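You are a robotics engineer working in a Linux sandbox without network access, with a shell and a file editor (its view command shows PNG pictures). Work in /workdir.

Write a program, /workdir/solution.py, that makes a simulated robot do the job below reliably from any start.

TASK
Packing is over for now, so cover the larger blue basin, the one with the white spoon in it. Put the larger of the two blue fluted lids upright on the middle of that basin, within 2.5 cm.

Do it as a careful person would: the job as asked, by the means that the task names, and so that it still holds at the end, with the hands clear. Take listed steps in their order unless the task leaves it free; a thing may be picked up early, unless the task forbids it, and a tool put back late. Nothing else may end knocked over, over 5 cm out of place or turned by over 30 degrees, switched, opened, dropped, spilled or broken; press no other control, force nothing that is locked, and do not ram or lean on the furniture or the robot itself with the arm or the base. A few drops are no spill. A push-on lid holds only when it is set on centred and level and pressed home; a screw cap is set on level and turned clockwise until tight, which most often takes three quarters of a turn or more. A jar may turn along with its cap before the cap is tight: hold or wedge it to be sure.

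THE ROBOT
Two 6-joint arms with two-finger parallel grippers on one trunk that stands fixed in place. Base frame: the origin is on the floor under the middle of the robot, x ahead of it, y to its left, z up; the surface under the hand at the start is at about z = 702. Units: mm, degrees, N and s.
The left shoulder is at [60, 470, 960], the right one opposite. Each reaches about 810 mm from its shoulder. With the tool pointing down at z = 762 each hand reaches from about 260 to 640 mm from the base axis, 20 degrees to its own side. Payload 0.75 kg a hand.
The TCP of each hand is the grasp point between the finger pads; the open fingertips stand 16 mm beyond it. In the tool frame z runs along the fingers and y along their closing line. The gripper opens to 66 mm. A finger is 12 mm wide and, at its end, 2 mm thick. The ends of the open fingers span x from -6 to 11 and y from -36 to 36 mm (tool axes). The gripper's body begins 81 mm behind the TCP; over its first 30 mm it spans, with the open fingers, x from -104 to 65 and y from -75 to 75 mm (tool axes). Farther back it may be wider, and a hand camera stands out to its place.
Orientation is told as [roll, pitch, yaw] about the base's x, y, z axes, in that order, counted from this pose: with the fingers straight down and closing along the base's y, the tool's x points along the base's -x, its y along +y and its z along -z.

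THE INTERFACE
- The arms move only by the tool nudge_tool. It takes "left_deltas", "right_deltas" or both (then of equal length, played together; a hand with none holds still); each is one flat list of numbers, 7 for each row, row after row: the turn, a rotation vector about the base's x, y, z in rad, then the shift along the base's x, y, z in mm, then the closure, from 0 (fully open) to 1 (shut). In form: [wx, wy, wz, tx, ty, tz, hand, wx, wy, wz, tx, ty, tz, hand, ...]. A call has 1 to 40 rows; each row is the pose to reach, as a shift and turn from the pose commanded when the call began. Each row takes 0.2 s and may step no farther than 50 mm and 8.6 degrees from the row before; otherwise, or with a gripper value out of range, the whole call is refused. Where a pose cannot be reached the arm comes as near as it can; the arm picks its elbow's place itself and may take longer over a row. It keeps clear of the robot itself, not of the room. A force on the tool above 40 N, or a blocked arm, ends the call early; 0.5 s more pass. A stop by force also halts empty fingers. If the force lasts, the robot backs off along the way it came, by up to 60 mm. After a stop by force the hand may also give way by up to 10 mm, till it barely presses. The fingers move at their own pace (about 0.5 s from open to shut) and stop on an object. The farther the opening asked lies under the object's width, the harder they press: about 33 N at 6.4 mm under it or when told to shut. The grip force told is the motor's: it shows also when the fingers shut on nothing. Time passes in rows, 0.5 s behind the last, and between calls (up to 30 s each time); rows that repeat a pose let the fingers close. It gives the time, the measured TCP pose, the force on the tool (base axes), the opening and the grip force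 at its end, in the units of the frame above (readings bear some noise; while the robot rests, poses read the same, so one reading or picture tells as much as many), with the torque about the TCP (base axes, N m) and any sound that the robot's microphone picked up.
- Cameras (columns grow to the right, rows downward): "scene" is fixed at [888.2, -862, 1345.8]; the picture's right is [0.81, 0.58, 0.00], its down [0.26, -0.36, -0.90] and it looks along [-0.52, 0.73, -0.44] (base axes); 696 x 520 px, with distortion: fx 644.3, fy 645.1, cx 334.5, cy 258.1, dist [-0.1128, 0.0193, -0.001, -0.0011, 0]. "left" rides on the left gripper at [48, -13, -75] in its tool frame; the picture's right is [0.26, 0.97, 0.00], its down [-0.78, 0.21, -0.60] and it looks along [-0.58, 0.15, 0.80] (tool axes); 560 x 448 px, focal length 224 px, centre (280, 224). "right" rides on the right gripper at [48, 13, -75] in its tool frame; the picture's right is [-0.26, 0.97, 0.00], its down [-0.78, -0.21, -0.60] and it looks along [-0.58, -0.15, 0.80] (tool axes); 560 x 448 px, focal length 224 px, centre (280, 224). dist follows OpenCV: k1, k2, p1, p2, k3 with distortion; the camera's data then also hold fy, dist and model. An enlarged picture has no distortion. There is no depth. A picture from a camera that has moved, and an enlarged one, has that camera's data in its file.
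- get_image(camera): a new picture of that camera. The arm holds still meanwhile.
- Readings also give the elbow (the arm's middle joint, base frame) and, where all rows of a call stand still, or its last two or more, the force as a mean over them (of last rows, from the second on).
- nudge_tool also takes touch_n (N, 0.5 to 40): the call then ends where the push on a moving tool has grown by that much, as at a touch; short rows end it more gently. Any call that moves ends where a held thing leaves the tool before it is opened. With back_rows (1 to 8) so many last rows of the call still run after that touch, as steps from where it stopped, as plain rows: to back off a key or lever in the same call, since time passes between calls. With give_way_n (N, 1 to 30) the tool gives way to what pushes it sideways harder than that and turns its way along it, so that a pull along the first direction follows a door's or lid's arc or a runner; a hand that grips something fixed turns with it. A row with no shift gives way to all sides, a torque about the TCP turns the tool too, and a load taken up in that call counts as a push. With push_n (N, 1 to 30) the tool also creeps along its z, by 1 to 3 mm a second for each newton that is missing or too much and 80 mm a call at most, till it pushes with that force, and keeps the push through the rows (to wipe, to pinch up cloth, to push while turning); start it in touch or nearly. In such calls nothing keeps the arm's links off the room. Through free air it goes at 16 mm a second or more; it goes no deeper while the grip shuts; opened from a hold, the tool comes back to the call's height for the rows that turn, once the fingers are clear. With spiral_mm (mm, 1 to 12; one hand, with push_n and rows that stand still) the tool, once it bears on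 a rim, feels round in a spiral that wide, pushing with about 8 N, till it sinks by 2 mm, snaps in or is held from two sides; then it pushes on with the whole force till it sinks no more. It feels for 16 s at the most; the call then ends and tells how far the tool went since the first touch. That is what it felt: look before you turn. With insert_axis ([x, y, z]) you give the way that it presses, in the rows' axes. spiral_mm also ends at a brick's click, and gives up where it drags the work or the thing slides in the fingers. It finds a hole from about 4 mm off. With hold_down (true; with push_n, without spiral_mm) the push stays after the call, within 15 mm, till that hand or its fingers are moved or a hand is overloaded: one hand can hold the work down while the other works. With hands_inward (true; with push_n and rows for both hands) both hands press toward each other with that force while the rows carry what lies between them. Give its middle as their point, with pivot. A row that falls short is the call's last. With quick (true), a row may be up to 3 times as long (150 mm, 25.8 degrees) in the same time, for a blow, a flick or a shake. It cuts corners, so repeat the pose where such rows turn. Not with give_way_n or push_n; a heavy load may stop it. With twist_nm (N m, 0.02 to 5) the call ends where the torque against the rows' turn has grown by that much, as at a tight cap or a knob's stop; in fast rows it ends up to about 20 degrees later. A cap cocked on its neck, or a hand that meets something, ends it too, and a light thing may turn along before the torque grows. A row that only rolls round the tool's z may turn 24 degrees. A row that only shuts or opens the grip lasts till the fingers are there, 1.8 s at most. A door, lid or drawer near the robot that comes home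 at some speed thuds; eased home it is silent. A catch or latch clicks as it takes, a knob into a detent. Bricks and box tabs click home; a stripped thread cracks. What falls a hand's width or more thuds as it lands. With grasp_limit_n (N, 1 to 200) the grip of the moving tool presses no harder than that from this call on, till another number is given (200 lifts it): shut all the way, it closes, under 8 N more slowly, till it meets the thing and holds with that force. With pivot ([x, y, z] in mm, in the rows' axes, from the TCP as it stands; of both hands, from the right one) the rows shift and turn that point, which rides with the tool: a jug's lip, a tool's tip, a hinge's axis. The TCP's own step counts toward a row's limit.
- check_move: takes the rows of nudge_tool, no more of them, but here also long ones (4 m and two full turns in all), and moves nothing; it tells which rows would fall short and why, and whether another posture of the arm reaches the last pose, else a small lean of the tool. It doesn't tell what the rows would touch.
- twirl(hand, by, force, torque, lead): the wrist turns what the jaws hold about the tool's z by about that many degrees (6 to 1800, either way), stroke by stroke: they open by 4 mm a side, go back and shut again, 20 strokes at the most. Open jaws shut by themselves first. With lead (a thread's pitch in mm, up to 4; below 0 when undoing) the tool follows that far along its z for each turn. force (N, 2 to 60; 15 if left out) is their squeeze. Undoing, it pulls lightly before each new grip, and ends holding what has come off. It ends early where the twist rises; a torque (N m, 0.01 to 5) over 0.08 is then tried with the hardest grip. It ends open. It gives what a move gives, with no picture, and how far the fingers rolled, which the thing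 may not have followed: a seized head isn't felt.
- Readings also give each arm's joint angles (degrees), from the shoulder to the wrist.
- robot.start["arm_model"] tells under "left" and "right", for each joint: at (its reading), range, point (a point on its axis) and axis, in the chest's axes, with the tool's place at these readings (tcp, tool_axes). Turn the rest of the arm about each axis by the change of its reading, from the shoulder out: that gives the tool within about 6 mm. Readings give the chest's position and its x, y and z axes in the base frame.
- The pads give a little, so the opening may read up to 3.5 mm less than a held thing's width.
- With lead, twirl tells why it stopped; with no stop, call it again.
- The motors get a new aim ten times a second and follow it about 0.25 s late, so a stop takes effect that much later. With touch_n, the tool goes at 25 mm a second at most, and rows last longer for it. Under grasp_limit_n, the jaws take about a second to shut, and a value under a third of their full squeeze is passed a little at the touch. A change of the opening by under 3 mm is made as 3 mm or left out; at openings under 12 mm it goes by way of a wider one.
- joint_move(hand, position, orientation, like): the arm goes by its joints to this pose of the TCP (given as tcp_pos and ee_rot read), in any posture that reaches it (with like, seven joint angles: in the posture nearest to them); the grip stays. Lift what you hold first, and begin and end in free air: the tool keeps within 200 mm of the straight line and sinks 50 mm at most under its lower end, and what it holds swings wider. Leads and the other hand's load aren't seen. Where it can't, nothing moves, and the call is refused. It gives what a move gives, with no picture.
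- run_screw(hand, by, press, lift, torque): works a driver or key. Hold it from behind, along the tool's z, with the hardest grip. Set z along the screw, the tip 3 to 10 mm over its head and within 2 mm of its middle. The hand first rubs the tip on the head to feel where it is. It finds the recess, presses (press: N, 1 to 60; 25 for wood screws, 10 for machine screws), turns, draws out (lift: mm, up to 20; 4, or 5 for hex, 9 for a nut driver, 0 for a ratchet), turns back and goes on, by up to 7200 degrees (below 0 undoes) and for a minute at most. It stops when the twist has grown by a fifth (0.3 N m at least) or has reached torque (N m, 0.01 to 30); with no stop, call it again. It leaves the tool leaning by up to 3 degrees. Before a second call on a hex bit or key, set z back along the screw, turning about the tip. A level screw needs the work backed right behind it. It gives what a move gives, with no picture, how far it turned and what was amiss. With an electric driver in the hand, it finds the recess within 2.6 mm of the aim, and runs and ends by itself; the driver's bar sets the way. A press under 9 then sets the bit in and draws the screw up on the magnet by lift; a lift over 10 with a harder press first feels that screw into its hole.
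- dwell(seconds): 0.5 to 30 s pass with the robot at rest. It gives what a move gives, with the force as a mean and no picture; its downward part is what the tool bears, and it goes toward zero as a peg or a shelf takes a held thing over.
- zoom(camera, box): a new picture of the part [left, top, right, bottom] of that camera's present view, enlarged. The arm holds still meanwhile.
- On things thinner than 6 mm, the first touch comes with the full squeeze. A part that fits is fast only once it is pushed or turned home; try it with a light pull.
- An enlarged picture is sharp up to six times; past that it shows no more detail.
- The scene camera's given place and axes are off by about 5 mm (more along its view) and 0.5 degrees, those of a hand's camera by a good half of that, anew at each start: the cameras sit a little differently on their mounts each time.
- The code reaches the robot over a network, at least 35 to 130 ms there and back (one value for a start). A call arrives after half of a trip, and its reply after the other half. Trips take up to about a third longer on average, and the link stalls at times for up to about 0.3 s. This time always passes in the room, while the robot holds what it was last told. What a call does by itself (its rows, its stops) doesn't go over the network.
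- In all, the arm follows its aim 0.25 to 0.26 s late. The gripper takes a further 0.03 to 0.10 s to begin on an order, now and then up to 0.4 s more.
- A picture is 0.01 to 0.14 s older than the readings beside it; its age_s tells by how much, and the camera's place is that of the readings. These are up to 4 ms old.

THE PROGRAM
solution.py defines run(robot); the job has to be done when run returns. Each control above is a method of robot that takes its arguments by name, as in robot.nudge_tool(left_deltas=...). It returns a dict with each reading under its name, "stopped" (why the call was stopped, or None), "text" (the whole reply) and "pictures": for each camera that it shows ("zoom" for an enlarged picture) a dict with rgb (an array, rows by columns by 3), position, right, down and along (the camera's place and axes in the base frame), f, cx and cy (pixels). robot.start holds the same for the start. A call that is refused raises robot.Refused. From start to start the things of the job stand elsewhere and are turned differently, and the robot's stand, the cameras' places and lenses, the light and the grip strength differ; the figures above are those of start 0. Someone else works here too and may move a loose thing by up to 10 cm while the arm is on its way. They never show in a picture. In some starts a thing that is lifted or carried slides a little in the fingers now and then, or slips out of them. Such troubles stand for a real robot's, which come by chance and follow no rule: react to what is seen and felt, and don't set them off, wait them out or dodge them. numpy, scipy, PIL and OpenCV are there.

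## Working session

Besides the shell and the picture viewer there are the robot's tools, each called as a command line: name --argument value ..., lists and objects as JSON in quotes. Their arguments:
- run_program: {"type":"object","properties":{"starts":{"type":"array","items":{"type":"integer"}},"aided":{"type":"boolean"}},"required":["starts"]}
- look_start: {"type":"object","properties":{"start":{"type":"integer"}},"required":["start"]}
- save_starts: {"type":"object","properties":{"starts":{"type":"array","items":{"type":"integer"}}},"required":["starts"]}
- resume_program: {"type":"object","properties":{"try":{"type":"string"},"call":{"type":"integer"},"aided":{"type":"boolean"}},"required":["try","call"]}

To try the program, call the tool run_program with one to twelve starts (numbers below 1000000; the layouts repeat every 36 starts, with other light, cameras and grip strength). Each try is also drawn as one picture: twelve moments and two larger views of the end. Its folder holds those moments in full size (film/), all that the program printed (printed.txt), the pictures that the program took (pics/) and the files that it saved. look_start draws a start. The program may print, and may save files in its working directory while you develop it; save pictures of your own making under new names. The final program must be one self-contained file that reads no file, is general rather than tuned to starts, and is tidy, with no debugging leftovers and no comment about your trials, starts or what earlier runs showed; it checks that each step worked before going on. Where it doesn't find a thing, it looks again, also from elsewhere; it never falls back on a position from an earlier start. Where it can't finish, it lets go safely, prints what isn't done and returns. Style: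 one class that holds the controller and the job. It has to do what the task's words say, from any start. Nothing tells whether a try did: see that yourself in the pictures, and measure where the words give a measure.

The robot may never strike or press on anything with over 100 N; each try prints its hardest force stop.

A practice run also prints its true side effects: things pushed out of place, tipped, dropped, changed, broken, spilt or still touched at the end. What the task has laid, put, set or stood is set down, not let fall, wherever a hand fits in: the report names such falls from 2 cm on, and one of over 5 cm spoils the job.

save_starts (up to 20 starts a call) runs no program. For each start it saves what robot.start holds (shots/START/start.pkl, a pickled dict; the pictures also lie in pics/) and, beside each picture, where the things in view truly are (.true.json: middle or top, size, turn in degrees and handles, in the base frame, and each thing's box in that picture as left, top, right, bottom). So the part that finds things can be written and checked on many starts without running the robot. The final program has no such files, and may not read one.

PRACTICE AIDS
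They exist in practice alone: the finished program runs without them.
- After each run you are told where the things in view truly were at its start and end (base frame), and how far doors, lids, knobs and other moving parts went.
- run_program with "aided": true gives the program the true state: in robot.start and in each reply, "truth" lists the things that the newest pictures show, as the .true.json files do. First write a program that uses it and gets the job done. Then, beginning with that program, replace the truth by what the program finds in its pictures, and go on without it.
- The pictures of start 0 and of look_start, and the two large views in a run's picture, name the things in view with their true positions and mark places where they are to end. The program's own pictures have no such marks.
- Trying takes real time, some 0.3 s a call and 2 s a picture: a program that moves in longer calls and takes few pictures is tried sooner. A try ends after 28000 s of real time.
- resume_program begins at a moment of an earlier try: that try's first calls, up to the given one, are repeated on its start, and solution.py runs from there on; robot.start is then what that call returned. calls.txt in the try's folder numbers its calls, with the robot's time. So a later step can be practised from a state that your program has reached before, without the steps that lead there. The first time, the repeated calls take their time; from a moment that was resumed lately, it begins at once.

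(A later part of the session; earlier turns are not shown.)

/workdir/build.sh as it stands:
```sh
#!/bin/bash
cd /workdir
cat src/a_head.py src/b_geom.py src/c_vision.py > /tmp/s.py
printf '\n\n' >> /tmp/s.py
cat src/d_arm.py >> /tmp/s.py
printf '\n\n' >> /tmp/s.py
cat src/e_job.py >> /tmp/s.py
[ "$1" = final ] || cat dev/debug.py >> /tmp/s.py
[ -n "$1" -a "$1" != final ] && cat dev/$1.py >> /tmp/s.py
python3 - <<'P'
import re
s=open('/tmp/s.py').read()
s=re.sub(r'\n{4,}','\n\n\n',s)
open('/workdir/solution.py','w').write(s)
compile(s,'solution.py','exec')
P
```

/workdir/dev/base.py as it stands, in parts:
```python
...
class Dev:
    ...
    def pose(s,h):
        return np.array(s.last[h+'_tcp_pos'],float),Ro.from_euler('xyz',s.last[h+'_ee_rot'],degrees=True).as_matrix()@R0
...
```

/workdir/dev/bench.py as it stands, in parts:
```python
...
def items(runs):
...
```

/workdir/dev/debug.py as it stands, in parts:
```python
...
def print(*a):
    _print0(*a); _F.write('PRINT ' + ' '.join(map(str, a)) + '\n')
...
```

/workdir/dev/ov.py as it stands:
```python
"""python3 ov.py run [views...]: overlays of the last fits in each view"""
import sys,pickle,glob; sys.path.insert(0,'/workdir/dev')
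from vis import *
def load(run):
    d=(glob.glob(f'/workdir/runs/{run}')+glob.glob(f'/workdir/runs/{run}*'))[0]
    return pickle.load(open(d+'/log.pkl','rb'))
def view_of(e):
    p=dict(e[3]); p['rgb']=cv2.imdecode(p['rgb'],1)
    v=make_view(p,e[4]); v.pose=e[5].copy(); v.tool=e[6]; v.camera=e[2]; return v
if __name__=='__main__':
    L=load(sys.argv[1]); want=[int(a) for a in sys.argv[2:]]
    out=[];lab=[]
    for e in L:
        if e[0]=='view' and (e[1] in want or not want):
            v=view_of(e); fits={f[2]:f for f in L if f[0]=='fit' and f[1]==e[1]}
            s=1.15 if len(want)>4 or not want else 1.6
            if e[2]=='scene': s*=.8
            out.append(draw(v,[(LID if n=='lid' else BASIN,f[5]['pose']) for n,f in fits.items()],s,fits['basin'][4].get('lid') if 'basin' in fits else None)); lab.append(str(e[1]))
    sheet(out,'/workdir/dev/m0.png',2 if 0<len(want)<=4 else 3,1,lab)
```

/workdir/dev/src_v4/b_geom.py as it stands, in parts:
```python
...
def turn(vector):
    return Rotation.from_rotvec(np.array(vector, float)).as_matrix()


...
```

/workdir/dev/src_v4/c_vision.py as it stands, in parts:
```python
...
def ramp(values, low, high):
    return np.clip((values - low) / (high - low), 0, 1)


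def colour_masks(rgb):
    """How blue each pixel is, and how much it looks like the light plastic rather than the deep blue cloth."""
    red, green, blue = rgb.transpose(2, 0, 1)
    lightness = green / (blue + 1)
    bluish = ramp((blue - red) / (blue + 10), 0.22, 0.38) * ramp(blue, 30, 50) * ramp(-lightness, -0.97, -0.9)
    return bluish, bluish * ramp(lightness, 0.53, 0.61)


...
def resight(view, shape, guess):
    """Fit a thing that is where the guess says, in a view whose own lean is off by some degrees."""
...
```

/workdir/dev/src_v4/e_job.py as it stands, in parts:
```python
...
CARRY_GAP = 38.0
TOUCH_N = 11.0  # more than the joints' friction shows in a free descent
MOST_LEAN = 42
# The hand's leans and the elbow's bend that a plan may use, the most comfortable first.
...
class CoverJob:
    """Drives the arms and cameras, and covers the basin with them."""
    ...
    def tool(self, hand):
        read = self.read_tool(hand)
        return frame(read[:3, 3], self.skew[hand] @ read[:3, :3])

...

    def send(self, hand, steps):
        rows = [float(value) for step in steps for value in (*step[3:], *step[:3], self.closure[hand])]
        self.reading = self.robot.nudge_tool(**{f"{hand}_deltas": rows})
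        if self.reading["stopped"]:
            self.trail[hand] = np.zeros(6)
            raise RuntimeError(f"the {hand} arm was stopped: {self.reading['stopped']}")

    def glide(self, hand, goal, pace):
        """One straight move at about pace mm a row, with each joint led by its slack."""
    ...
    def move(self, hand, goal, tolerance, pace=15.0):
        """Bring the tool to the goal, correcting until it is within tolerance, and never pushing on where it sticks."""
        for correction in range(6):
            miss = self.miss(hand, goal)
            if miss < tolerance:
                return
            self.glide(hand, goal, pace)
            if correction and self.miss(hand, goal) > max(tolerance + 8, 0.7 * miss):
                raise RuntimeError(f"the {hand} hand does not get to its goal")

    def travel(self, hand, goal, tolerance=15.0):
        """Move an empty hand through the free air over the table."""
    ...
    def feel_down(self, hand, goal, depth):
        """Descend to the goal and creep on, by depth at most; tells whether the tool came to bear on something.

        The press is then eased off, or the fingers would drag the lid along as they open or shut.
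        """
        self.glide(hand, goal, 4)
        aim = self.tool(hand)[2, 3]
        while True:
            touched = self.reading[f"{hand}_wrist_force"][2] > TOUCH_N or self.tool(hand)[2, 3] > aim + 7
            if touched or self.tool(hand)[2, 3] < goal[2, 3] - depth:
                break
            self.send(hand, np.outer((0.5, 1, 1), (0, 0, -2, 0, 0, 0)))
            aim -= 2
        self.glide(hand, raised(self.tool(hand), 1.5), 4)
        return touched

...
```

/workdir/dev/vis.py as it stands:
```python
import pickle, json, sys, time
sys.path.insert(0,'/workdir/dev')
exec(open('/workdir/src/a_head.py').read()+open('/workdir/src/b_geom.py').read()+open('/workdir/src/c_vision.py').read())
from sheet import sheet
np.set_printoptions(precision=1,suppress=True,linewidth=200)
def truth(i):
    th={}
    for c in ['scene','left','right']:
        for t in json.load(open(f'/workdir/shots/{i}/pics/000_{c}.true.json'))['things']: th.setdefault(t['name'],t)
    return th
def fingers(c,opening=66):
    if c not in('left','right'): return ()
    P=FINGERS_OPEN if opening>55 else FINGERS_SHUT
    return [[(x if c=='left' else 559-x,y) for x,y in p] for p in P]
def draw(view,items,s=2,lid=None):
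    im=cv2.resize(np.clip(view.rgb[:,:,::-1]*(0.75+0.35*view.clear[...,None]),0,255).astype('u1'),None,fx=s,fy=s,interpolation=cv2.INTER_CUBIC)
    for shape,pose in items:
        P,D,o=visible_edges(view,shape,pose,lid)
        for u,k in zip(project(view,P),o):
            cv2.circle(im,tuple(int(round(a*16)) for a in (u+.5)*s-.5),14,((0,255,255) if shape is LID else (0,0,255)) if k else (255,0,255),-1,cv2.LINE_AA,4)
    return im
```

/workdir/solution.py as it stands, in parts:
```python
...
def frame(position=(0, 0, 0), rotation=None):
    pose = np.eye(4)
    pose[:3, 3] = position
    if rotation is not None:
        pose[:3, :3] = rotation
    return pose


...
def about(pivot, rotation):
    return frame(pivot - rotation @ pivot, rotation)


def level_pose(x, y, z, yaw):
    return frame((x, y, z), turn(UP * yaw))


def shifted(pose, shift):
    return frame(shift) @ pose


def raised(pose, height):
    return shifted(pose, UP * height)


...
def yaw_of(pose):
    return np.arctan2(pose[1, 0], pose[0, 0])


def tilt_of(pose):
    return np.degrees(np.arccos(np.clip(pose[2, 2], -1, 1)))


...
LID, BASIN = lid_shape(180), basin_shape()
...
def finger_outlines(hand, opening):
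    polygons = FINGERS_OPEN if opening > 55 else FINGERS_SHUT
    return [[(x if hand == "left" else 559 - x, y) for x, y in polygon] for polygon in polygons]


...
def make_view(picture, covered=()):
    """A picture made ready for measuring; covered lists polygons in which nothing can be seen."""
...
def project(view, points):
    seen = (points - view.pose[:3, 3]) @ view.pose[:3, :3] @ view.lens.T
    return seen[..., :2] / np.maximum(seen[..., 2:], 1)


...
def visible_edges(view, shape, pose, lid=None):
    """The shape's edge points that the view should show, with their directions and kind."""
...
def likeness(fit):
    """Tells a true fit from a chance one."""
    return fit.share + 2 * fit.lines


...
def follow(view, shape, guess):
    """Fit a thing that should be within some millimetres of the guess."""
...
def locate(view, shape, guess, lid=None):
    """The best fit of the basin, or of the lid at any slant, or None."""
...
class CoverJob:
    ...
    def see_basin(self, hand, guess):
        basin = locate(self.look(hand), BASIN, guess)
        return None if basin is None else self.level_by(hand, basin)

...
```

View /workdir/runs/022_start972013/film.png

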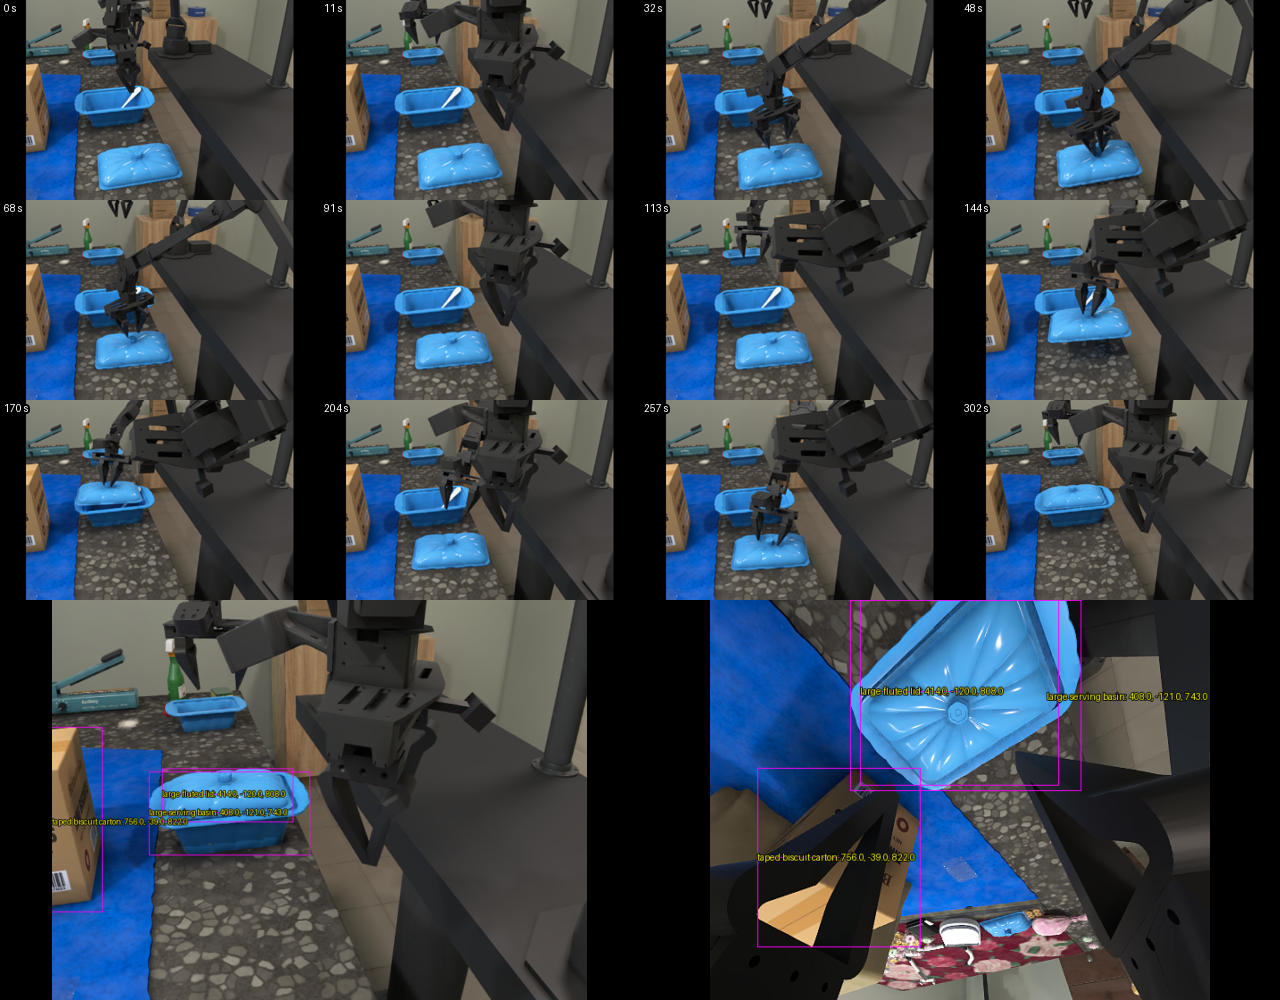

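```bash
cd /workdir; python3 - <<'P'
import json,glob,cv2,numpy as np
d='runs/022_start972013/pics/'
fs=sorted(glob.glob(d+'*.json'))[3:]
calls=[l.split() for l in open('runs/022_start972013/calls.txt') if 'get_image' in l]
sel=[]
for f,c in zip(fs,calls):
    j=json.load(open(f))
    if 48<int(c[0])<68 or 99<=int(c[0])<=104 or 126<=int(c[0])<=135: print(c[0],c[1],f.split('/')[-1],j['position'],j['along'])
P
cat dev/ov2.py | head -40
```

```text
52 84.9 066_right.json [381.9, -153.5, 1071.8] [0.3641, 0.4931, -0.7902]
55 96.5 071_left.json [342.9, 132.8, 1074.0] [0.3568, -0.4842, -0.7989]
58 105.8 075_right.json [315.1, -238.9, 1094.4] [0.5775, 0.6347, -0.5136]
60 110.8 077_right.json [360.3, -219.0, 945.9] [0.5866, 0.6636, -0.4642]
61 111.1 078_left.json [326.2, 459.0, 1076.2] [0.2803, -0.9583, 0.0552]
64 116.9 082_right.json [284.2, -41.5, 1006.2] [0.5647, 0.6743, -0.4759]
67 122.0 086_right.json [299.7, 10.6, 904.0] [0.6253, 0.6335, -0.4557]
99 164.3 123_right.json [384.7, -182.8, 877.6] [0.5992, 0.7014, -0.386]
100 164.5 124_left.json [326.2, 459.1, 1074.6] [0.2802, -0.9582, 0.0574]
104 168.9 128_right.json [381.9, -176.5, 888.7] [0.6545, 0.6524, -0.382]
126 210.4 154_right.json [403.3, -165.7, 1079.0] [0.3722, 0.5462, -0.7504]
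129 221.0 158_left.json [351.8, 155.0, 1076.1] [0.3376, -0.5114, -0.7902]
132 231.0 162_right.json [299.1, -267.3, 1074.1] [0.6055, 0.6776, -0.4174]
134 235.4 164_right.json [332.6, -220.1, 973.0] [0.6082, 0.6825, -0.4053]
135 235.8 165_left.json [324.2, 463.5, 1077.9] [0.2892, -0.9554, 0.0594]
"""python3 ov2.py cols scale run:view ..."""
from ov import *
out=[];lab=[]
for a in sys.argv[3:]:
    r,ks=a.split(':'); L=load(r)
    V=[e for e in L if e[0]=='view']
    for k in ks.split(','):
        e=V[int(k)]; v=view_of(e); fits={}
        for f in L:
            if f[0]=='fit' and f[1]==e[1] and (f[2] not in fits or f[5]['share']*f[5]['count']>fits[f[2]][5]['share']*fits[f[2]][5]['count']): fits[f[2]]=f
        s=float(sys.argv[2])*(.8 if e[2]=='scene' else 1)
        out.append(draw(v,[(LID if n=='lid' else BASIN,f[5]['pose']) for n,f in fits.items()],s,fits['basin'][4].get('lid') if 'basin' in fits else None)); lab.append(f'{r}:{e[1]}')
sheet(out,'/workdir/dev/m0.png',int(sys.argv[1]),1,lab)
```

```bash
cd /workdir; cat > dev/t30.py <<'P'
import json,cv2,numpy as np,sys,importlib.util
sp=importlib.util.spec_from_file_location('s','/workdir/solution.py'); S=importlib.util.module_from_spec(sp); sp.loader.exec_module(S)
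np.set_printoptions(precision=1,suppress=True)
d='/workdir/runs/022_start972013/pics/'
def view(n,op=66):
    j=json.load(open(d+n+'.json')); j['rgb']=cv2.imread(d+n+'.png')[...,::-1]
    return S.make_view(j,S.finger_outlines(n[4:],op))
def show(f): return f'{f.pose[:3,3]} tilt {S.tilt_of(f.pose):.1f} sh {f.share:.2f} n {f.count} in {f.inner:.2f} ls {f.lines:.2f} like {S.likeness(f):.2f} sp {f.spread:.1f}'
def draw(v,shape,pose,n):
    im=np.ascontiguousarray(v.rgb[...,::-1]).astype(np.uint8)
    if pose is not None:
        for p in S.project(v,S.visible_edges(v,shape,pose)[0]): cv2.circle(im,tuple(int(round(x)) for x in p),1,(0,0,255),-1)
    cv2.putText(im,n,(5,20),0,.7,(0,255,255),2); return cv2.resize(im,(480,384))
ims=[]
g=S.level_pose(408,-115,702,0)
for n in ['066_right','075_right','077_right','162_right','164_right']:
    v=view(n); f=S.locate(v,S.BASIN,g); print(n,f and show(f))
    if n not in('066_right',): ims.append(draw(v,S.BASIN,f and f.pose,n))
for n in ['123_right','124_left']: ims.append(draw(view(n),S.BASIN,None,n))
g=S.level_pose(372,105,702,0)
for n in ['082_right','086_right','167_right','171_right']:
    v=view(n); f=S.locate(v,S.LID,g); print(n,f and show(f))
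cv2.imwrite('/workdir/dev/m1.png',np.vstack([np.hstack([ims[0],ims[1],ims[4]]),np.hstack([ims[2],ims[3],ims[5]])]))
P
python3 dev/t30.py
```

```text
066_right [ 420.4 -101.8  703.5] tilt 2.6 sh 0.76 n 105 in 0.99 ls 0.80 like 2.36 sp 0.6
075_right [ 422.5 -105.7  711.2] tilt 2.2 sh 0.84 n 130 in 0.76 ls 0.82 like 2.49 sp 0.7
077_right [ 419.2 -110.9  708. ] tilt 2.2 sh 0.87 n 95 in 0.64 ls 0.78 like 2.44 sp 0.4
162_right [ 423.5 -109.2  712.7] tilt 2.1 sh 0.99 n 152 in 0.75 ls 0.84 like 2.68 sp 0.7
164_right [ 419.5 -110.6  710. ] tilt 2.4 sh 0.78 n 101 in 0.72 ls 0.80 like 2.38 sp 0.4
082_right [384.6 117.  712.2] tilt 2.1 sh 0.99 n 110 in 0.68 ls 0.68 like 2.35 sp 0.6
086_right [381.3 112.8 710.2] tilt 2.6 sh 0.98 n 54 in 0.67 ls 0.66 like 2.31 sp 0.3
167_right [390.8 122.8 714.7] tilt 2.3 sh 0.97 n 111 in 0.64 ls 0.65 like 2.26 sp 0.6
171_right [387.3 118.8 711.4] tilt 2.7 sh 1.00 n 54 in 0.62 ls 0.66 like 2.33 sp 0.3
```

View /workdir/dev/m1.png

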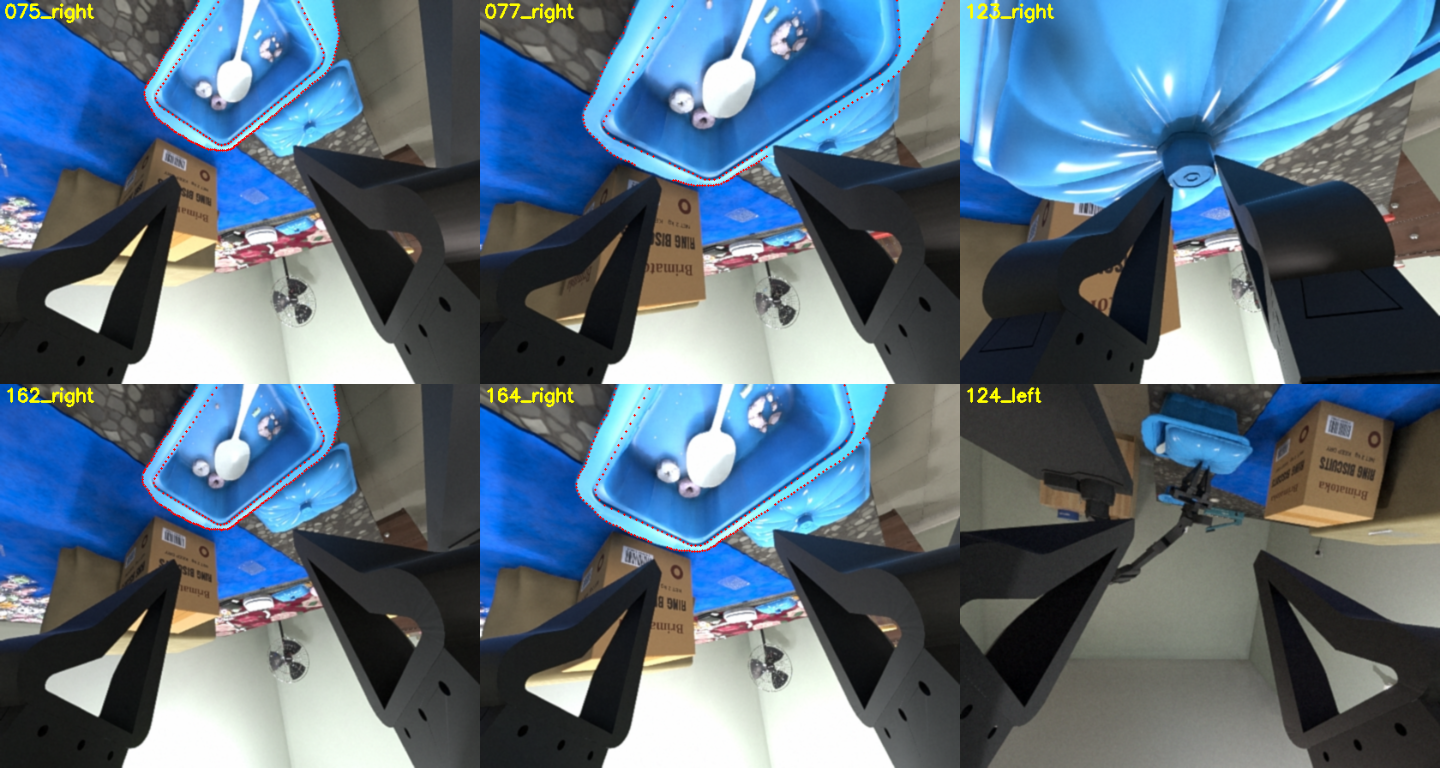

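```bash
cd /workdir; ls runs/022_start972013/pics | grep png | head -12 | tr '\n' ' '; cat > dev/t31.py <<'P'
import json,cv2,numpy as np,sys,importlib.util,pickle,glob
sp=importlib.util.spec_from_file_location('s','/workdir/solution.py'); S=importlib.util.module_from_spec(sp); sp.loader.exec_module(S)
np.set_printoptions(precision=1,suppress=True)
d='/workdir/runs/022_start972013/pics/'
def pic(n):
    j=json.load(open(d+n+'.json')); j['rgb']=cv2.imread(d+n+'.png')[...,::-1]; return j
def show(f): return f'{f.pose[:3,3]} yaw {np.degrees(S.yaw_of(f.pose)):.1f} tilt {S.tilt_of(f.pose):.1f} sh {f.share:.2f} n {f.count} in {f.inner:.2f} ls {f.lines:.2f} like {S.likeness(f):.2f} sp {f.spread:.1f}'
from scipy.spatial.transform import Rotation as R
CAM=S.frame((48,13,-75),R.from_matrix(np.array([[-.26,.97,0],[-.78,-.21,-.6],[-.58,-.15,.8]]).T).as_matrix())
class J(S.CoverJob):
    def __init__(s): s.skew={'right':np.eye(3)}; s.basin=None
    def read_tool(s,h): return s.T
    def look(s,h):
        v=S.make_view(pic(s.n),S.finger_outlines(h,66)); s.T=v.pose@np.linalg.inv(CAM)
        v.pose=S.about(s.T[:3,3],s.skew[h])@v.pose; s.v=v; return v
f0=S.fit_edges
def fe(v,sh,g,*a,**k):
    r=f0(v,sh,g,*a,**k); print('    ',show(r)); return r
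S.fit_edges=fe
j=J(); g=S.level_pose(410,-118,702,0)
for n in ['008_right','066_right','075_right']:
    j.n=n; print(n); g=j.see_basin('right',g); print(' ->',g[:3,3],np.degrees(R.from_matrix(j.skew['right']).as_rotvec()))
j.n='077_right'; print(j.n); f=S.follow(j.look('right'),S.BASIN,g); print(' ->',show(f))
P
python3 dev/t31.py
```

```text
000_left.png 000_right.png 000_scene.png 001_scene.png 002_left.png 003_right.png 008_right.png 009_scene.png 010_left.png 011_right.png 015_left.png 018_left.png 008_right
     [ 412.5 -101.2  689. ] yaw -2.1 tilt 6.8 sh 0.58 n 89 in 0.66 ls 0.68 like 1.94 sp 1.4
     [ 422.  -102.8  703. ] yaw -1.4 tilt 2.8 sh 0.84 n 120 in 0.98 ls 0.77 like 2.38 sp 0.5
     [ 426.8 -112.5  686. ] yaw -1.3 tilt 4.5 sh 0.63 n 96 in 0.78 ls 0.67 like 1.98 sp 1.1
     [ 422.  -102.8  703. ] yaw -1.4 tilt 2.8 sh 0.84 n 120 in 0.98 ls 0.77 like 2.38 sp 0.5
     [ 412.7 -101.2  689.2] yaw -2.1 tilt 6.7 sh 0.59 n 90 in 0.69 ls 0.68 like 1.95 sp 1.3
     [ 412.6 -101.2  689.1] yaw -2.1 tilt 6.8 sh 0.59 n 90 in 0.67 ls 0.68 like 1.95 sp 1.3
     [ 412.4 -101.2  689. ] yaw -2.1 tilt 6.9 sh 0.58 n 89 in 0.67 ls 0.68 like 1.94 sp 1.3
     [ 469.9 -185.7  700.6] yaw -75.6 tilt 5.1 sh 0.18 n 26 in 0.33 ls 0.12 like 0.42 sp 4.5
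     [ 467.1 -174.6  706.7] yaw -76.1 tilt 4.3 sh 0.20 n 30 in 0.25 ls 0.18 like 0.56 sp 5.2
 -> [ 410.4 -112.2  702.5] [-1.8  2.2  0. ]
066_right
     [ 403.9 -120.2  702.8] yaw -2.5 tilt 9.7 sh 0.52 n 75 in 0.40 ls 0.74 like 2.00 sp 0.8
     [ 409.1 -111.1  703.2] yaw -1.4 tilt 0.3 sh 0.75 n 104 in 0.99 ls 0.80 like 2.35 sp 0.6
     [ 414.  -121.4  686.3] yaw -1.2 tilt 5.7 sh 0.66 n 99 in 0.72 ls 0.70 like 2.07 sp 1.0
     [ 409.1 -111.   703.2] yaw -1.4 tilt 0.2 sh 0.76 n 105 in 0.99 ls 0.80 like 2.36 sp 0.6
     [ 399.1 -117.5  682.3] yaw -1.3 tilt 2.6 sh 0.58 n 87 in 0.34 ls 0.64 like 1.85 sp 1.5
     [412.9 -84.  703.6] yaw -27.3 tilt 5.7 sh 0.21 n 33 in 0.29 ls 0.20 like 0.60 sp 1.3
     [412.  -96.2 700.9] yaw -27.4 tilt 10.9 sh 0.25 n 40 in 0.21 ls 0.25 like 0.75 sp 1.3
     [ 455.6 -173.6  699.8] yaw -94.3 tilt 4.0 sh 0.31 n 40 in 0.26 ls 0.20 like 0.72 sp 4.2
     [ 456.7 -172.2  697.7] yaw -94.6 tilt 4.6 sh 0.31 n 39 in 0.19 ls 0.20 like 0.72 sp 4.8
 -> [ 409.1 -111.   703.2] [-1.8  2.2  0. ]
075_right
     [ 403.6 -126.6  706.8] yaw -1.3 tilt 8.8 sh 0.47 n 74 in 0.44 ls 0.79 like 2.04 sp 1.1
     [ 409.6 -116.2  707. ] yaw -1.8 tilt 0.8 sh 0.84 n 129 in 0.76 ls 0.82 like 2.49 sp 0.7
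     [ 433.8 -108.4  675.7] yaw -1.8 tilt 2.8 sh 0.83 n 136 in 0.76 ls 0.79 like 2.41 sp 1.5
     [ 409.7 -116.2  706.9] yaw -1.8 tilt 0.7 sh 0.84 n 129 in 0.76 ls 0.82 like 2.49 sp 0.7
     [ 425.  -115.2  683.9] yaw -2.0 tilt 1.4 sh 0.74 n 117 in 0.73 ls 0.75 like 2.23 sp 2.2
     [ 407.3 -128.   702.3] yaw -1.7 tilt 8.1 sh 0.69 n 106 in 0.53 ls 0.78 like 2.25 sp 1.1
     [ 407.3 -128.   702.3] yaw -1.7 tilt 8.1 sh 0.69 n 106 in 0.53 ls 0.78 like 2.25 sp 1.1
     [421.6  20.9 700.2] yaw -24.9 tilt 1.9 sh 0.24 n 39 in 0.24 ls 0.18 like 0.60 sp 2.2
     [411.7  23.2 692.1] yaw -19.6 tilt 9.7 sh 0.29 n 47 in 0.31 ls 0.19 like 0.67 sp 3.1
 -> [ 433.4 -126.7  672.3] [-4.6  2.3 -0.1]
077_right
     [ 435.3 -122.5  683.2] yaw -1.4 tilt 1.4 sh 0.69 n 83 in 0.57 ls 0.75 like 2.19 sp 0.8
     [ 439.  -120.6  680.9] yaw -1.7 tilt 1.7 sh 0.69 n 83 in 0.51 ls 0.73 like 2.14 sp 0.8
     [ 421.1 -120.   680.7] yaw -0.6 tilt 1.7 sh 0.54 n 64 in 0.62 ls 0.64 like 1.83 sp 1.5
 -> [ 435.3 -122.5  683.2] yaw -1.4 tilt 1.4 sh 0.69 n 83 in 0.57 ls 0.75 like 2.19 sp 0.8
```

```bash
cd /workdir; cat dev/ov.py | head -30; cat >> dev/t31.py <<'P'
j.skew['right']=S.turn(np.radians([-1.8,2.2,0])); j.n='075_right'; v=j.look('right')
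S.fit_edges=f0
good=f0(v,S.BASIN,S.level_pose(409.6,-116.2,707,np.radians(-1.8)),4,(20,20,4,4)); bad=S.resight(v,S.BASIN,S.level_pose(409.1,-111,703.2,np.radians(-1.4)))
print(show(good),'\n',show(bad))
out=[]
for f,base in ((good,v.rgb[...,::-1]),(bad,v.rgb[...,::-1]),(None,np.dstack([v.blue*255]*3))):
    im=cv2.resize(np.ascontiguousarray(base).astype(np.uint8)[0:190,160:430],None,fx=2,fy=2)
    if f:
        for p in S.project(v,S.visible_edges(v,S.BASIN,f.pose)[0]): cv2.circle(im,(int(round((p[0]-160)*2+.5)),int(round(p[1]*2+.5))),1,(0,0,255),-1)
    out.append(im)
cv2.imwrite('/workdir/dev/m1.png',np.hstack(out))
for x,y in ((380,30),(375,60),(340,110),(290,155),(250,168),(200,140),(178,110),(215,40)): print((x,y),v.rgb[y,x],round(float(v.blue[y,x]),2))
P
python3 dev/t31.py | tail -10
```

```text
"""python3 ov.py run [views...]: overlays of the last fits in each view"""
import sys,pickle,glob; sys.path.insert(0,'/workdir/dev')
from vis import *
def load(run):
    d=(glob.glob(f'/workdir/runs/{run}')+glob.glob(f'/workdir/runs/{run}*'))[0]
    return pickle.load(open(d+'/log.pkl','rb'))
def view_of(e):
    p=dict(e[3]); p['rgb']=cv2.imdecode(p['rgb'],1)
    v=make_view(p,e[4]); v.pose=e[5].copy(); v.tool=e[6]; v.camera=e[2]; return v
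if __name__=='__main__':
    L=load(sys.argv[1]); want=[int(a) for a in sys.argv[2:]]
    out=[];lab=[]
    for e in L:
        if e[0]=='view' and (e[1] in want or not want):
            v=view_of(e); fits={f[2]:f for f in L if f[0]=='fit' and f[1]==e[1]}
            s=1.15 if len(want)>4 or not want else 1.6
            if e[2]=='scene': s*=.8
            out.append(draw(v,[(LID if n=='lid' else BASIN,f[5]['pose']) for n,f in fits.items()],s,fits['basin'][4].get('lid') if 'basin' in fits else None)); lab.append(str(e[1]))
    sheet(out,'/workdir/dev/m0.png',2 if 0<len(want)<=4 else 3,1,lab)
[ 409.6 -116.2  707. ] yaw -1.8 tilt 0.8 sh 0.83 n 128 in 0.76 ls 0.82 like 2.48 sp 0.7 
 [ 433.8 -108.4  675.7] yaw -1.8 tilt 2.8 sh 0.84 n 136 in 0.76 ls 0.79 like 2.42 sp 1.5
(380, 30) [102.7 223.1 254.1] 1.0
(375, 60) [109.6 193.2 253.2] 1.0
(340, 110) [110.2 224.  254.5] 1.0
(290, 155) [190.9 254.4 254.6] 0.0
(250, 168) [151.1 234.  253.2] 0.71
(200, 140) [120.7 213.1 254.8] 1.0
(178, 110) [167.1 243.4 254.3] 0.16
(215, 40) [134.  236.4 252.7] 0.54
```

View /workdir/dev/m1.png

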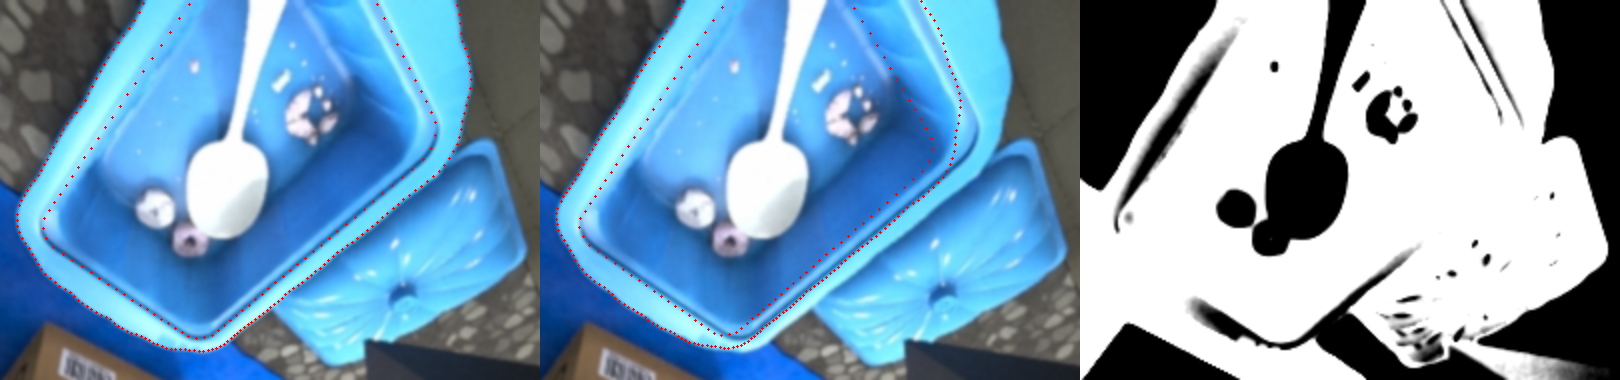

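```bash
cd /workdir; nproc; ls runs/*/log.pkl | wc -l; python3 - <<'P'
s=open('src/c_vision.py').read()
a='''    bluish = ramp((blue - red) / (blue + 10), 0.22, 0.38) * ramp(blue, 30, 50) * ramp(-lightness, -0.97, -0.9)
'''
assert s.count(a)==1
s=s.replace(a,a+'''    bluish = np.maximum(bluish, ramp(blue, 240, 250) * ramp(blue - red, 20, 45))  # overexposed, it turns pale cyan
''')
open('src/c_vision.py','w').write(s)
P
./build.sh final; cp solution.py dev/cand_a.py; python3 dev/t31.py | grep -E '^0|->'
cat > dev/t32.py <<'P'
"""corpus of locate() calls with a checked answer"""
import glob,pickle,numpy as np,collections
out=[]
for f in sorted(glob.glob('/workdir/runs/*/log.pkl')):
    L=pickle.load(open(f,'rb')); fits=collections.defaultdict(list)
    for e in L:
        if e[0]=='fit': fits[e[1]].append(e)
    for e in L:
        if e[0]!='view' or e[2]=='scene' or len(e)<8 or not fits[e[1]]: continue
        first=fits[e[1]][0]
        if set(first[4])-{'lid','flutes'} or first[4].get('lid') is not None or 'lines' not in first[5]: continue
        name=first[2]; tr=[t for n,t in e[7].items() if name in n]
        best=max([x[5] for x in fits[e[1]] if x[2]==name and not x[4].get('flutes')],key=lambda r:r['share']+2*r['lines'])
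        if best['share']+2*best['lines']<1.9 or abs(best['pose'][2,3]-702)>30: continue
        if tr and np.linalg.norm(np.array(tr[0]['centre'][:2])-best['pose'][:2,3])>35: continue
        out.append((f.split('/')[-2],e,name,first[3],best['pose']))
for n in('basin','lid'):
    z=np.array([o[4][2,3] for o in out if o[2]==n]); print(n,len(z),np.percentile(z,[0,1,5,50,95,99,100]).round())
pickle.dump(out,open('/workdir/dev/corpus.pkl','wb'))
P
python3 dev/t32.py
```

```text
2
49
008_right
 -> [ 411.  -111.6  702.5] [-1.7  2.1  0. ]
066_right
 -> [ 410.  -110.5  703.2] [-1.7  2.  -0. ]
075_right
 -> [ 411.5 -113.5  707.7] [-1.4  1.9  0. ]
077_right
 -> [ 412.4 -115.2  706.6] yaw -1.9 tilt 0.5 sh 0.91 n 99 in 0.60 ls 0.78 like 2.46 sp 0.4
basin 176 [673. 690. 699. 706. 712. 714. 715.]
lid 137 [690. 692. 697. 703. 708. 709. 716.]
```

```bash
cd /workdir; cat > dev/t33.py <<'P'
import sys,os; os.environ['OMP_NUM_THREADS']=os.environ['OPENBLAS_NUM_THREADS']='1'
import pickle,numpy as np,cv2,importlib.util,collections
from multiprocessing import Pool
cv2.setNumThreads(1)
def mod(n):
    sp=importlib.util.spec_from_file_location(n,f'/workdir/dev/{n}.py'); S=importlib.util.module_from_spec(sp); sp.loader.exec_module(S); return S
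M={n:mod(n) for n in sys.argv[1].split(',')}; S0=mod('final_v4')
C=pickle.load(open('/workdir/dev/corpus.pkl','rb')); levels=[int(a) for a in sys.argv[2].split(',')]
def job(i):
    run,e,name,guess,ref=C[i]; p=dict(e[3]); rgb=cv2.imdecode(p['rgb'],1); p['rgb']=rgb
    v=S0.make_view(p,e[4]); g85=np.percentile(rgb[...,1][(v.plastic>.5)&(v.clear>0)],85); res=[]
    for lv in levels:
        p['rgb']=rgb if not lv else np.clip(rgb*(lv/g85),0,255).astype(np.uint8)
        for n,S in M.items():
            v=S.make_view(p,e[4]); v.pose=e[5].copy(); f=S.locate(v,S.LID if name=='lid' else S.BASIN,guess)
            d=None if f is None else f.pose[:3,3]-ref[:3,3]
            res.append((i,name,lv,n,'miss' if f is None else 'wrong' if np.linalg.norm(d)>8 else 'ok',d,None if f is None else f.pose[2,3],g85))
    return res
if __name__=='__main__':
    with Pool(2) as P: R=[r for x in P.map(job,range(0,len(C),int(sys.argv[3])),4) for r in x]
    pickle.dump(R,open(f'/workdir/dev/res_{sys.argv[1]}.pkl','wb'))
    T=collections.defaultdict(collections.Counter)
    for r in R: T[r[1:4]][r[4]]+=1
    for k in sorted(T): print(k,dict(T[k]))
    print('green85',np.percentile([r[7] for r in R],[0,50,90,99,100]))
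    for r in R:
        if r[4]!='ok' and not r[2]: print(r[0],C[r[0]][0],C[r[0]][1][1],r[1:5],None if r[5] is None else r[5].round(),r[6] and round(r[6]))
P
time python3 dev/t33.py final_v4,cand_a 0,240,275 1
```

```text
('basin', 0, 'cand_a') {'ok': 174, 'wrong': 2}
('basin', 0, 'final_v4') {'ok': 174, 'wrong': 2}
('basin', 240, 'cand_a') {'ok': 174, 'wrong': 2}
('basin', 240, 'final_v4') {'ok': 168, 'wrong': 8}
('basin', 275, 'cand_a') {'ok': 173, 'wrong': 3}
('basin', 275, 'final_v4') {'ok': 144, 'wrong': 31, 'miss': 1}
('lid', 0, 'cand_a') {'ok': 137}
('lid', 0, 'final_v4') {'ok': 137}
('lid', 240, 'cand_a') {'ok': 137}
('lid', 240, 'final_v4') {'ok': 135, 'wrong': 2}
('lid', 275, 'cand_a') {'ok': 126, 'miss': 11}
('lid', 275, 'final_v4') {'ok': 96, 'miss': 40, 'wrong': 1}
green85 [118. 181. 206. 223. 226.]
58 010_start4 102 ('basin', 0, 'final_v4', 'wrong') [-19.   3.  33.] 706
58 010_start4 102 ('basin', 0, 'cand_a', 'wrong') [-19.   3.  33.] 706
130 011_start27 10 ('basin', 0, 'final_v4', 'wrong') [-10. -19.  22.] 709
130 011_start27 10 ('basin', 0, 'cand_a', 'wrong') [-10. -19.  22.] 709
real	4m58.520s
user	9m36.806s
sys	0m10.714s
```

```bash
cd /workdir; cat > dev/t34.py <<'P'
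import glob,cv2,numpy as np,importlib.util,re
def mod(n):
    sp=importlib.util.spec_from_file_location(n,f'/workdir/dev/{n}.py'); S=importlib.util.module_from_spec(sp); sp.loader.exec_module(S); return S
A,B=mod('final_v4'),mod('cand_a'); out=[]
fs=[f for f in glob.glob('/workdir/runs/0[12]*/pics/0[01]*.png')+glob.glob('/workdir/shots/*/pics/*.png') if '/000_' in f or '/008_' in f or '/015_' in f]
for f in fs:
    im=cv2.imread(f); rgb=cv2.GaussianBlur(im[...,::-1].astype(np.float32),(0,0),.7)
    a,b=A.colour_masks(rgb)[1],B.colour_masks(rgb)[1]; out.append((float((b-a).sum()),f))
out.sort(reverse=True); print(len(out),np.percentile([o[0] for o in out],[50,90,99,100]).round())
ims=[]
for s,f in out[:8]:
    im=cv2.imread(f); rgb=cv2.GaussianBlur(im[...,::-1].astype(np.float32),(0,0),.7)
    d=B.colour_masks(rgb)[1]-A.colour_masks(rgb)[1]; im[d>.4]=(0,0,255); ims.append(cv2.resize(im,(340,266)))
cv2.imwrite('/workdir/dev/m1.png',np.vstack([np.hstack(ims[:4]),np.hstack(ims[4:])]))
Z=[]
for f in glob.glob('/workdir/runs/*/trace.txt'):
    if int(f.split('/')[-2][:3])<8: continue
    feel=False
    for l in open(f):
        if l.startswith('> feel_down'): feel=True
        if l.startswith(('< feel_down','PRINT')): feel=False
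        m=re.search(r'glide .* F \[([^\]]*)\] op',l)
        if m and not feel: Z.append((eval(m[1])[2],f.split('/')[-2],re.sub(r' +',' ',l)[:130]))
Z.sort(reverse=True); print(len(Z),np.percentile([z[0] for z in Z],[50,90,99,99.8,100]))
for z in Z[:10]: print(z)
P
python3 dev/t34.py
```

```text
613 [  42.  321. 5114. 9328.]
2963 [-3.2     6.      7.8    10.2912 16.9   ]
(16.9, '008_start0', ' glide left to [340.4 46.7 787.3] way [-0.5 0.4 -2.3] err [-0.5 0.5 -2.1] [0.2 0.4 0.4] F [0.7, 1.7, 16.9] op 66.0 \n')
(12.4, '009_start20', ' glide right to [ 446. -295.4 843.3] way [ 0.7 -0.9 -26.5] err [-0.5 -0.1 -3.6] [-0.5 0.4 0.4] F [1.5, 1.1, 12.4] op 25.1 \n')
(12.2, '009_start31', ' glide right to [ 361.6 -212.6 829.8] way [ 1.1 -1.6 -1.9] err [-0.3 -1.6 -0.7] [-0.5 0.2 0.1] F [1.6, 6.8, 12.2] op 66.0 \n')
(11.9, '008_start0', ' glide left to [340.4 46.7 787.3] way [-0.7 1.3 -2.8] err [-0.5 0.4 -2.3] [0. 0.4 0.5] F [0.6, 0.0, 11.9] op 66.0 \n')
(11.7, '008_start0', ' glide left to [340.4 46.7 787.3] way [-0.8 1.5 -3. ] err [-0.7 1.3 -2.8] [ 0.4 -0.3 -0.9] F [5.1, -4.2, 11.7] op 66.0 \n')
(11.4, '010_start25', ' glide left to [ 336.4 57.6 1068.3] way [-7.2 28.3 59.3] err [ 1.9 1.1 -4.7] [ 0.3 0.4 -0.5] F [14.9, -23.0, 11.4] op 65.5 \n')
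(10.2, '011_start27', ' glide left to [285.9 71.8 878. ] way [-14.7 -4.5 -3.5] err [-14.7 -4.9 -3. ] [ 0.1 1.7 -0.7] F [27.4, 3.6, 10.2] op 25.6 \n')
(9.9, '009_start20', ' glide right to [ 446. -295.4 843.3] way [-0.5 -0.1 -3.6] err [-0.5 0.3 -1.9] [-0.2 0.4 0.2] F [-9.8, -5.2, 9.9] op 25.1 \n')
(9.6, '013_start0', ' glide left to [258.8 252.3 937.4] way [ 0.2 4.1 -19.1] err [-0.8 -0.9 2.4] [-0.3 -0.1 0.1] F [2.3, 1.4, 9.6] op 66.0 \n')
(9.1, '010_start4', ' glide right to [ 427. -169.4 1067.1] way [-12.8 -20.1 53.2] err [-0.9 -0.7 -1. ] [0.2 0.3 0.1] F [18.1, 13.5, 9.1] op 66.0 \n')
```

View /workdir/dev/m1.png

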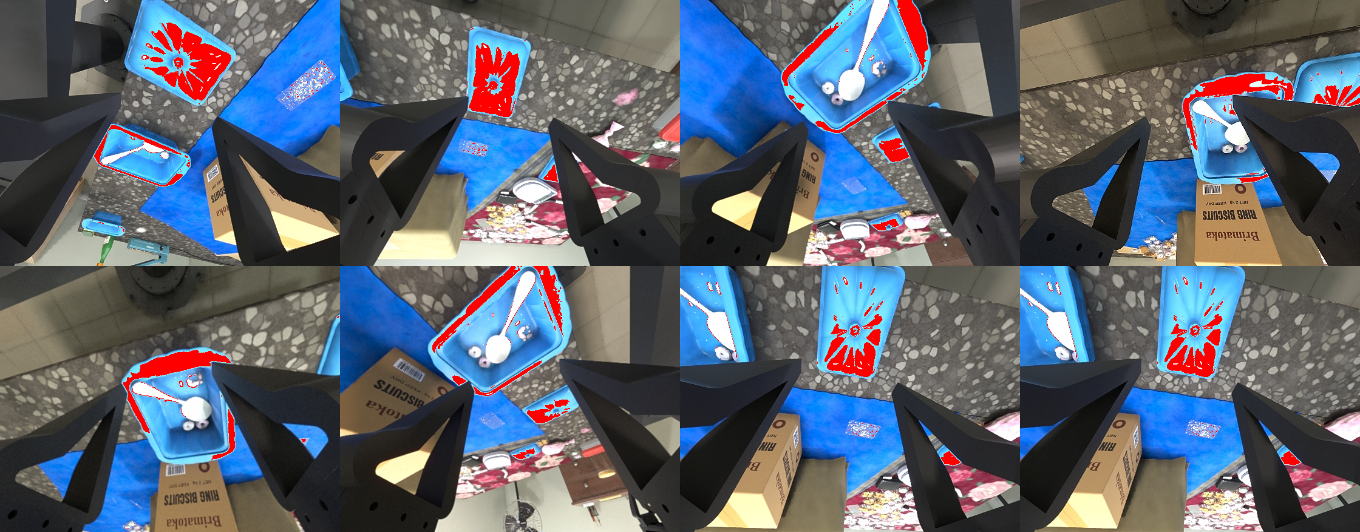

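```bash
cd /workdir; python3 - <<'P'
s=open('src/e_job.py').read()
def rep(a,b):
    global s
    assert s.count(a)==1,(s.count(a),a)
    s=s.replace(a,b)
rep('''TOUCH_N = 11.0  # more than the joints' friction shows in a free descent
''','''TOUCH_N, PRESS_N = 11.0, 18.0  # more than the joints' friction shows in a free descent, and in any free move
''')
rep('''    def send(self, hand, steps):
''','''    def upward_force(self, hand):
        return self.reading[f"{hand}_wrist_force"][2]

    def send(self, hand, steps):
''')
rep('''            self.glide(hand, goal, pace)
            if correction and''','''            self.glide(hand, goal, pace)
            if self.upward_force(hand) > PRESS_N:
                self.glide(hand, raised(self.tool(hand), 10), 4)
                raise RuntimeError(f"the {hand} hand came to bear on something")
            if correction and''')
rep('''touched = self.reading[f"{hand}_wrist_force"][2] > TOUCH_N''','''touched = self.upward_force(hand) > TOUCH_N''')
open('src/e_job.py','w').write(s)
P
./build.sh final; diff dev/final_v4.py solution.py; awk 'length>120' solution.py
cat > dev/lowbasin.py <<'P'

# test only: the first measure of the basin is made 25 mm too low and 25 mm too far out
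_ci = CoverJob.close_in
def _bad(self, hand, shape, *a):
    p = _ci(self, hand, shape, *a)
    if shape is BASIN and not getattr(self, '_once', False):
        self._once = True
        return shifted(p, (25, 0, -25))
    return p
CoverJob.close_in = _bad
P
./build.sh lowbasin
```

```text
233a234
>     bluish = np.maximum(bluish, ramp(blue, 240, 250) * ramp(blue - red, 20, 45))  # overexposed, it turns pale cyan
668c669
< TOUCH_N = 11.0  # more than the joints' friction shows in a free descent
---
> TOUCH_N, PRESS_N = 11.0, 18.0  # more than the joints' friction shows in a free descent, and in any free move
721a723,725
>     def upward_force(self, hand):
>         return self.reading[f"{hand}_wrist_force"][2]
> 
761a766,768
>             if self.upward_force(hand) > PRESS_N:
>                 self.glide(hand, raised(self.tool(hand), 10), 4)
>                 raise RuntimeError(f"the {hand} hand came to bear on something")
785c792
<             touched = self.reading[f"{hand}_wrist_force"][2] > TOUCH_N or self.tool(hand)[2, 3] > aim + 7
---
>             touched = self.upward_force(hand) > TOUCH_N or self.tool(hand)[2, 3] > aim + 7
```

run_program --starts '[972001,972013]' --aided true

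```text
start 972001: the program ran to its end; ended at 230 s after 136 calls; force stops 0; side effects: none; picture: runs/023_start972001/film.png
truly, at the start (base frame, mm): large fluted lid middle [320.0, 70.0, 726.0], turned -90.0 degrees; large serving basin middle [390.0, -157.0, 743.0], turned -90.0 degrees; serving spoon middle [363.0, -166.0, 747.0], turned 39.0 degrees; icing crumb middle [335.0, -152.0, 707.0], turned -92.0 degrees; broken biscuit middle [338.0, -125.0, 709.0], turned -92.0 degrees; icing crumb middle [320.0, -128.0, 707.0], turned -92.0 degrees; icing crumb middle [342.0, -107.0, 708.0], turned -93.0 degrees; icing crumb middle [321.0, -118.0, 707.0], turned -92.0 degrees; icing crumb middle [326.0, -107.0, 708.0], turned -92.0 degrees; ring biscuit middle [466.0, -163.0, 711.0], turned -92.0 degrees; ring biscuit middle [467.0, -124.0, 712.0], turned -92.0 degrees; taped biscuit carton middle [706.0, 11.0, 822.0], turned -88.0 degrees
truly, at the end (base frame, mm): large fluted lid middle [391.0, -160.0, 807.0], turned -90.0 degrees; large serving basin middle [392.0, -155.0, 743.0], turned -90.0 degrees; serving spoon middle [366.0, -163.0, 747.0], turned 39.0 degrees; taped biscuit carton middle [706.0, 11.0, 822.0], turned -88.0 degrees
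Starting afresh, since the right hand came to bear on something.
Done: the large lid lies on the middle of the large basin.

start 972013: the program ran to its end; ended at 304 s after 172 calls; force stops 0; side effects: none; picture: runs/023_start972013/film.png
truly, at the start (base frame, mm): large fluted lid middle [373.0, 171.0, 726.0], turned -90.0 degrees; large serving basin middle [408.0, -120.0, 743.0], turned -90.0 degrees; serving spoon middle [381.0, -129.0, 747.0], turned 39.0 degrees; icing crumb middle [353.0, -115.0, 707.0], turned -92.0 degrees; broken biscuit middle [356.0, -88.0, 709.0], turned -92.0 degrees; icing crumb middle [391.0, -164.0, 706.0], turned -92.0 degrees; icing crumb middle [344.0, -70.0, 708.0], turned -92.0 degrees; ring biscuit middle [484.0, -126.0, 711.0], turned -92.0 degrees; ring biscuit middle [485.0, -87.0, 712.0], turned -92.0 degrees; crumpled film bag middle [683.0, 267.0, 710.0], its own corners [[642.0, 213.0, 710.0], [711.0, 206.0, 711.0], [723.0, 316.0, 709.0], [653.0, 323.0, 709.0]], 100% lying open; taped biscuit carton middle [756.0, -39.0, 822.0], turned -88.0 degrees
truly, at the end (base frame, mm): large fluted lid middle [413.0, -121.0, 809.0], turned -91.0 degrees; large serving basin middle [408.0, -120.0, 743.0], turned -91.0 degrees; serving spoon middle [387.0, -127.0, 747.0], turned 38.0 degrees; taped biscuit carton middle [756.0, -39.0, 822.0], turned -88.0 degrees
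Starting afresh, since the right hand came to bear on something.
Done: the large lid lies on the middle of the large basin.
```

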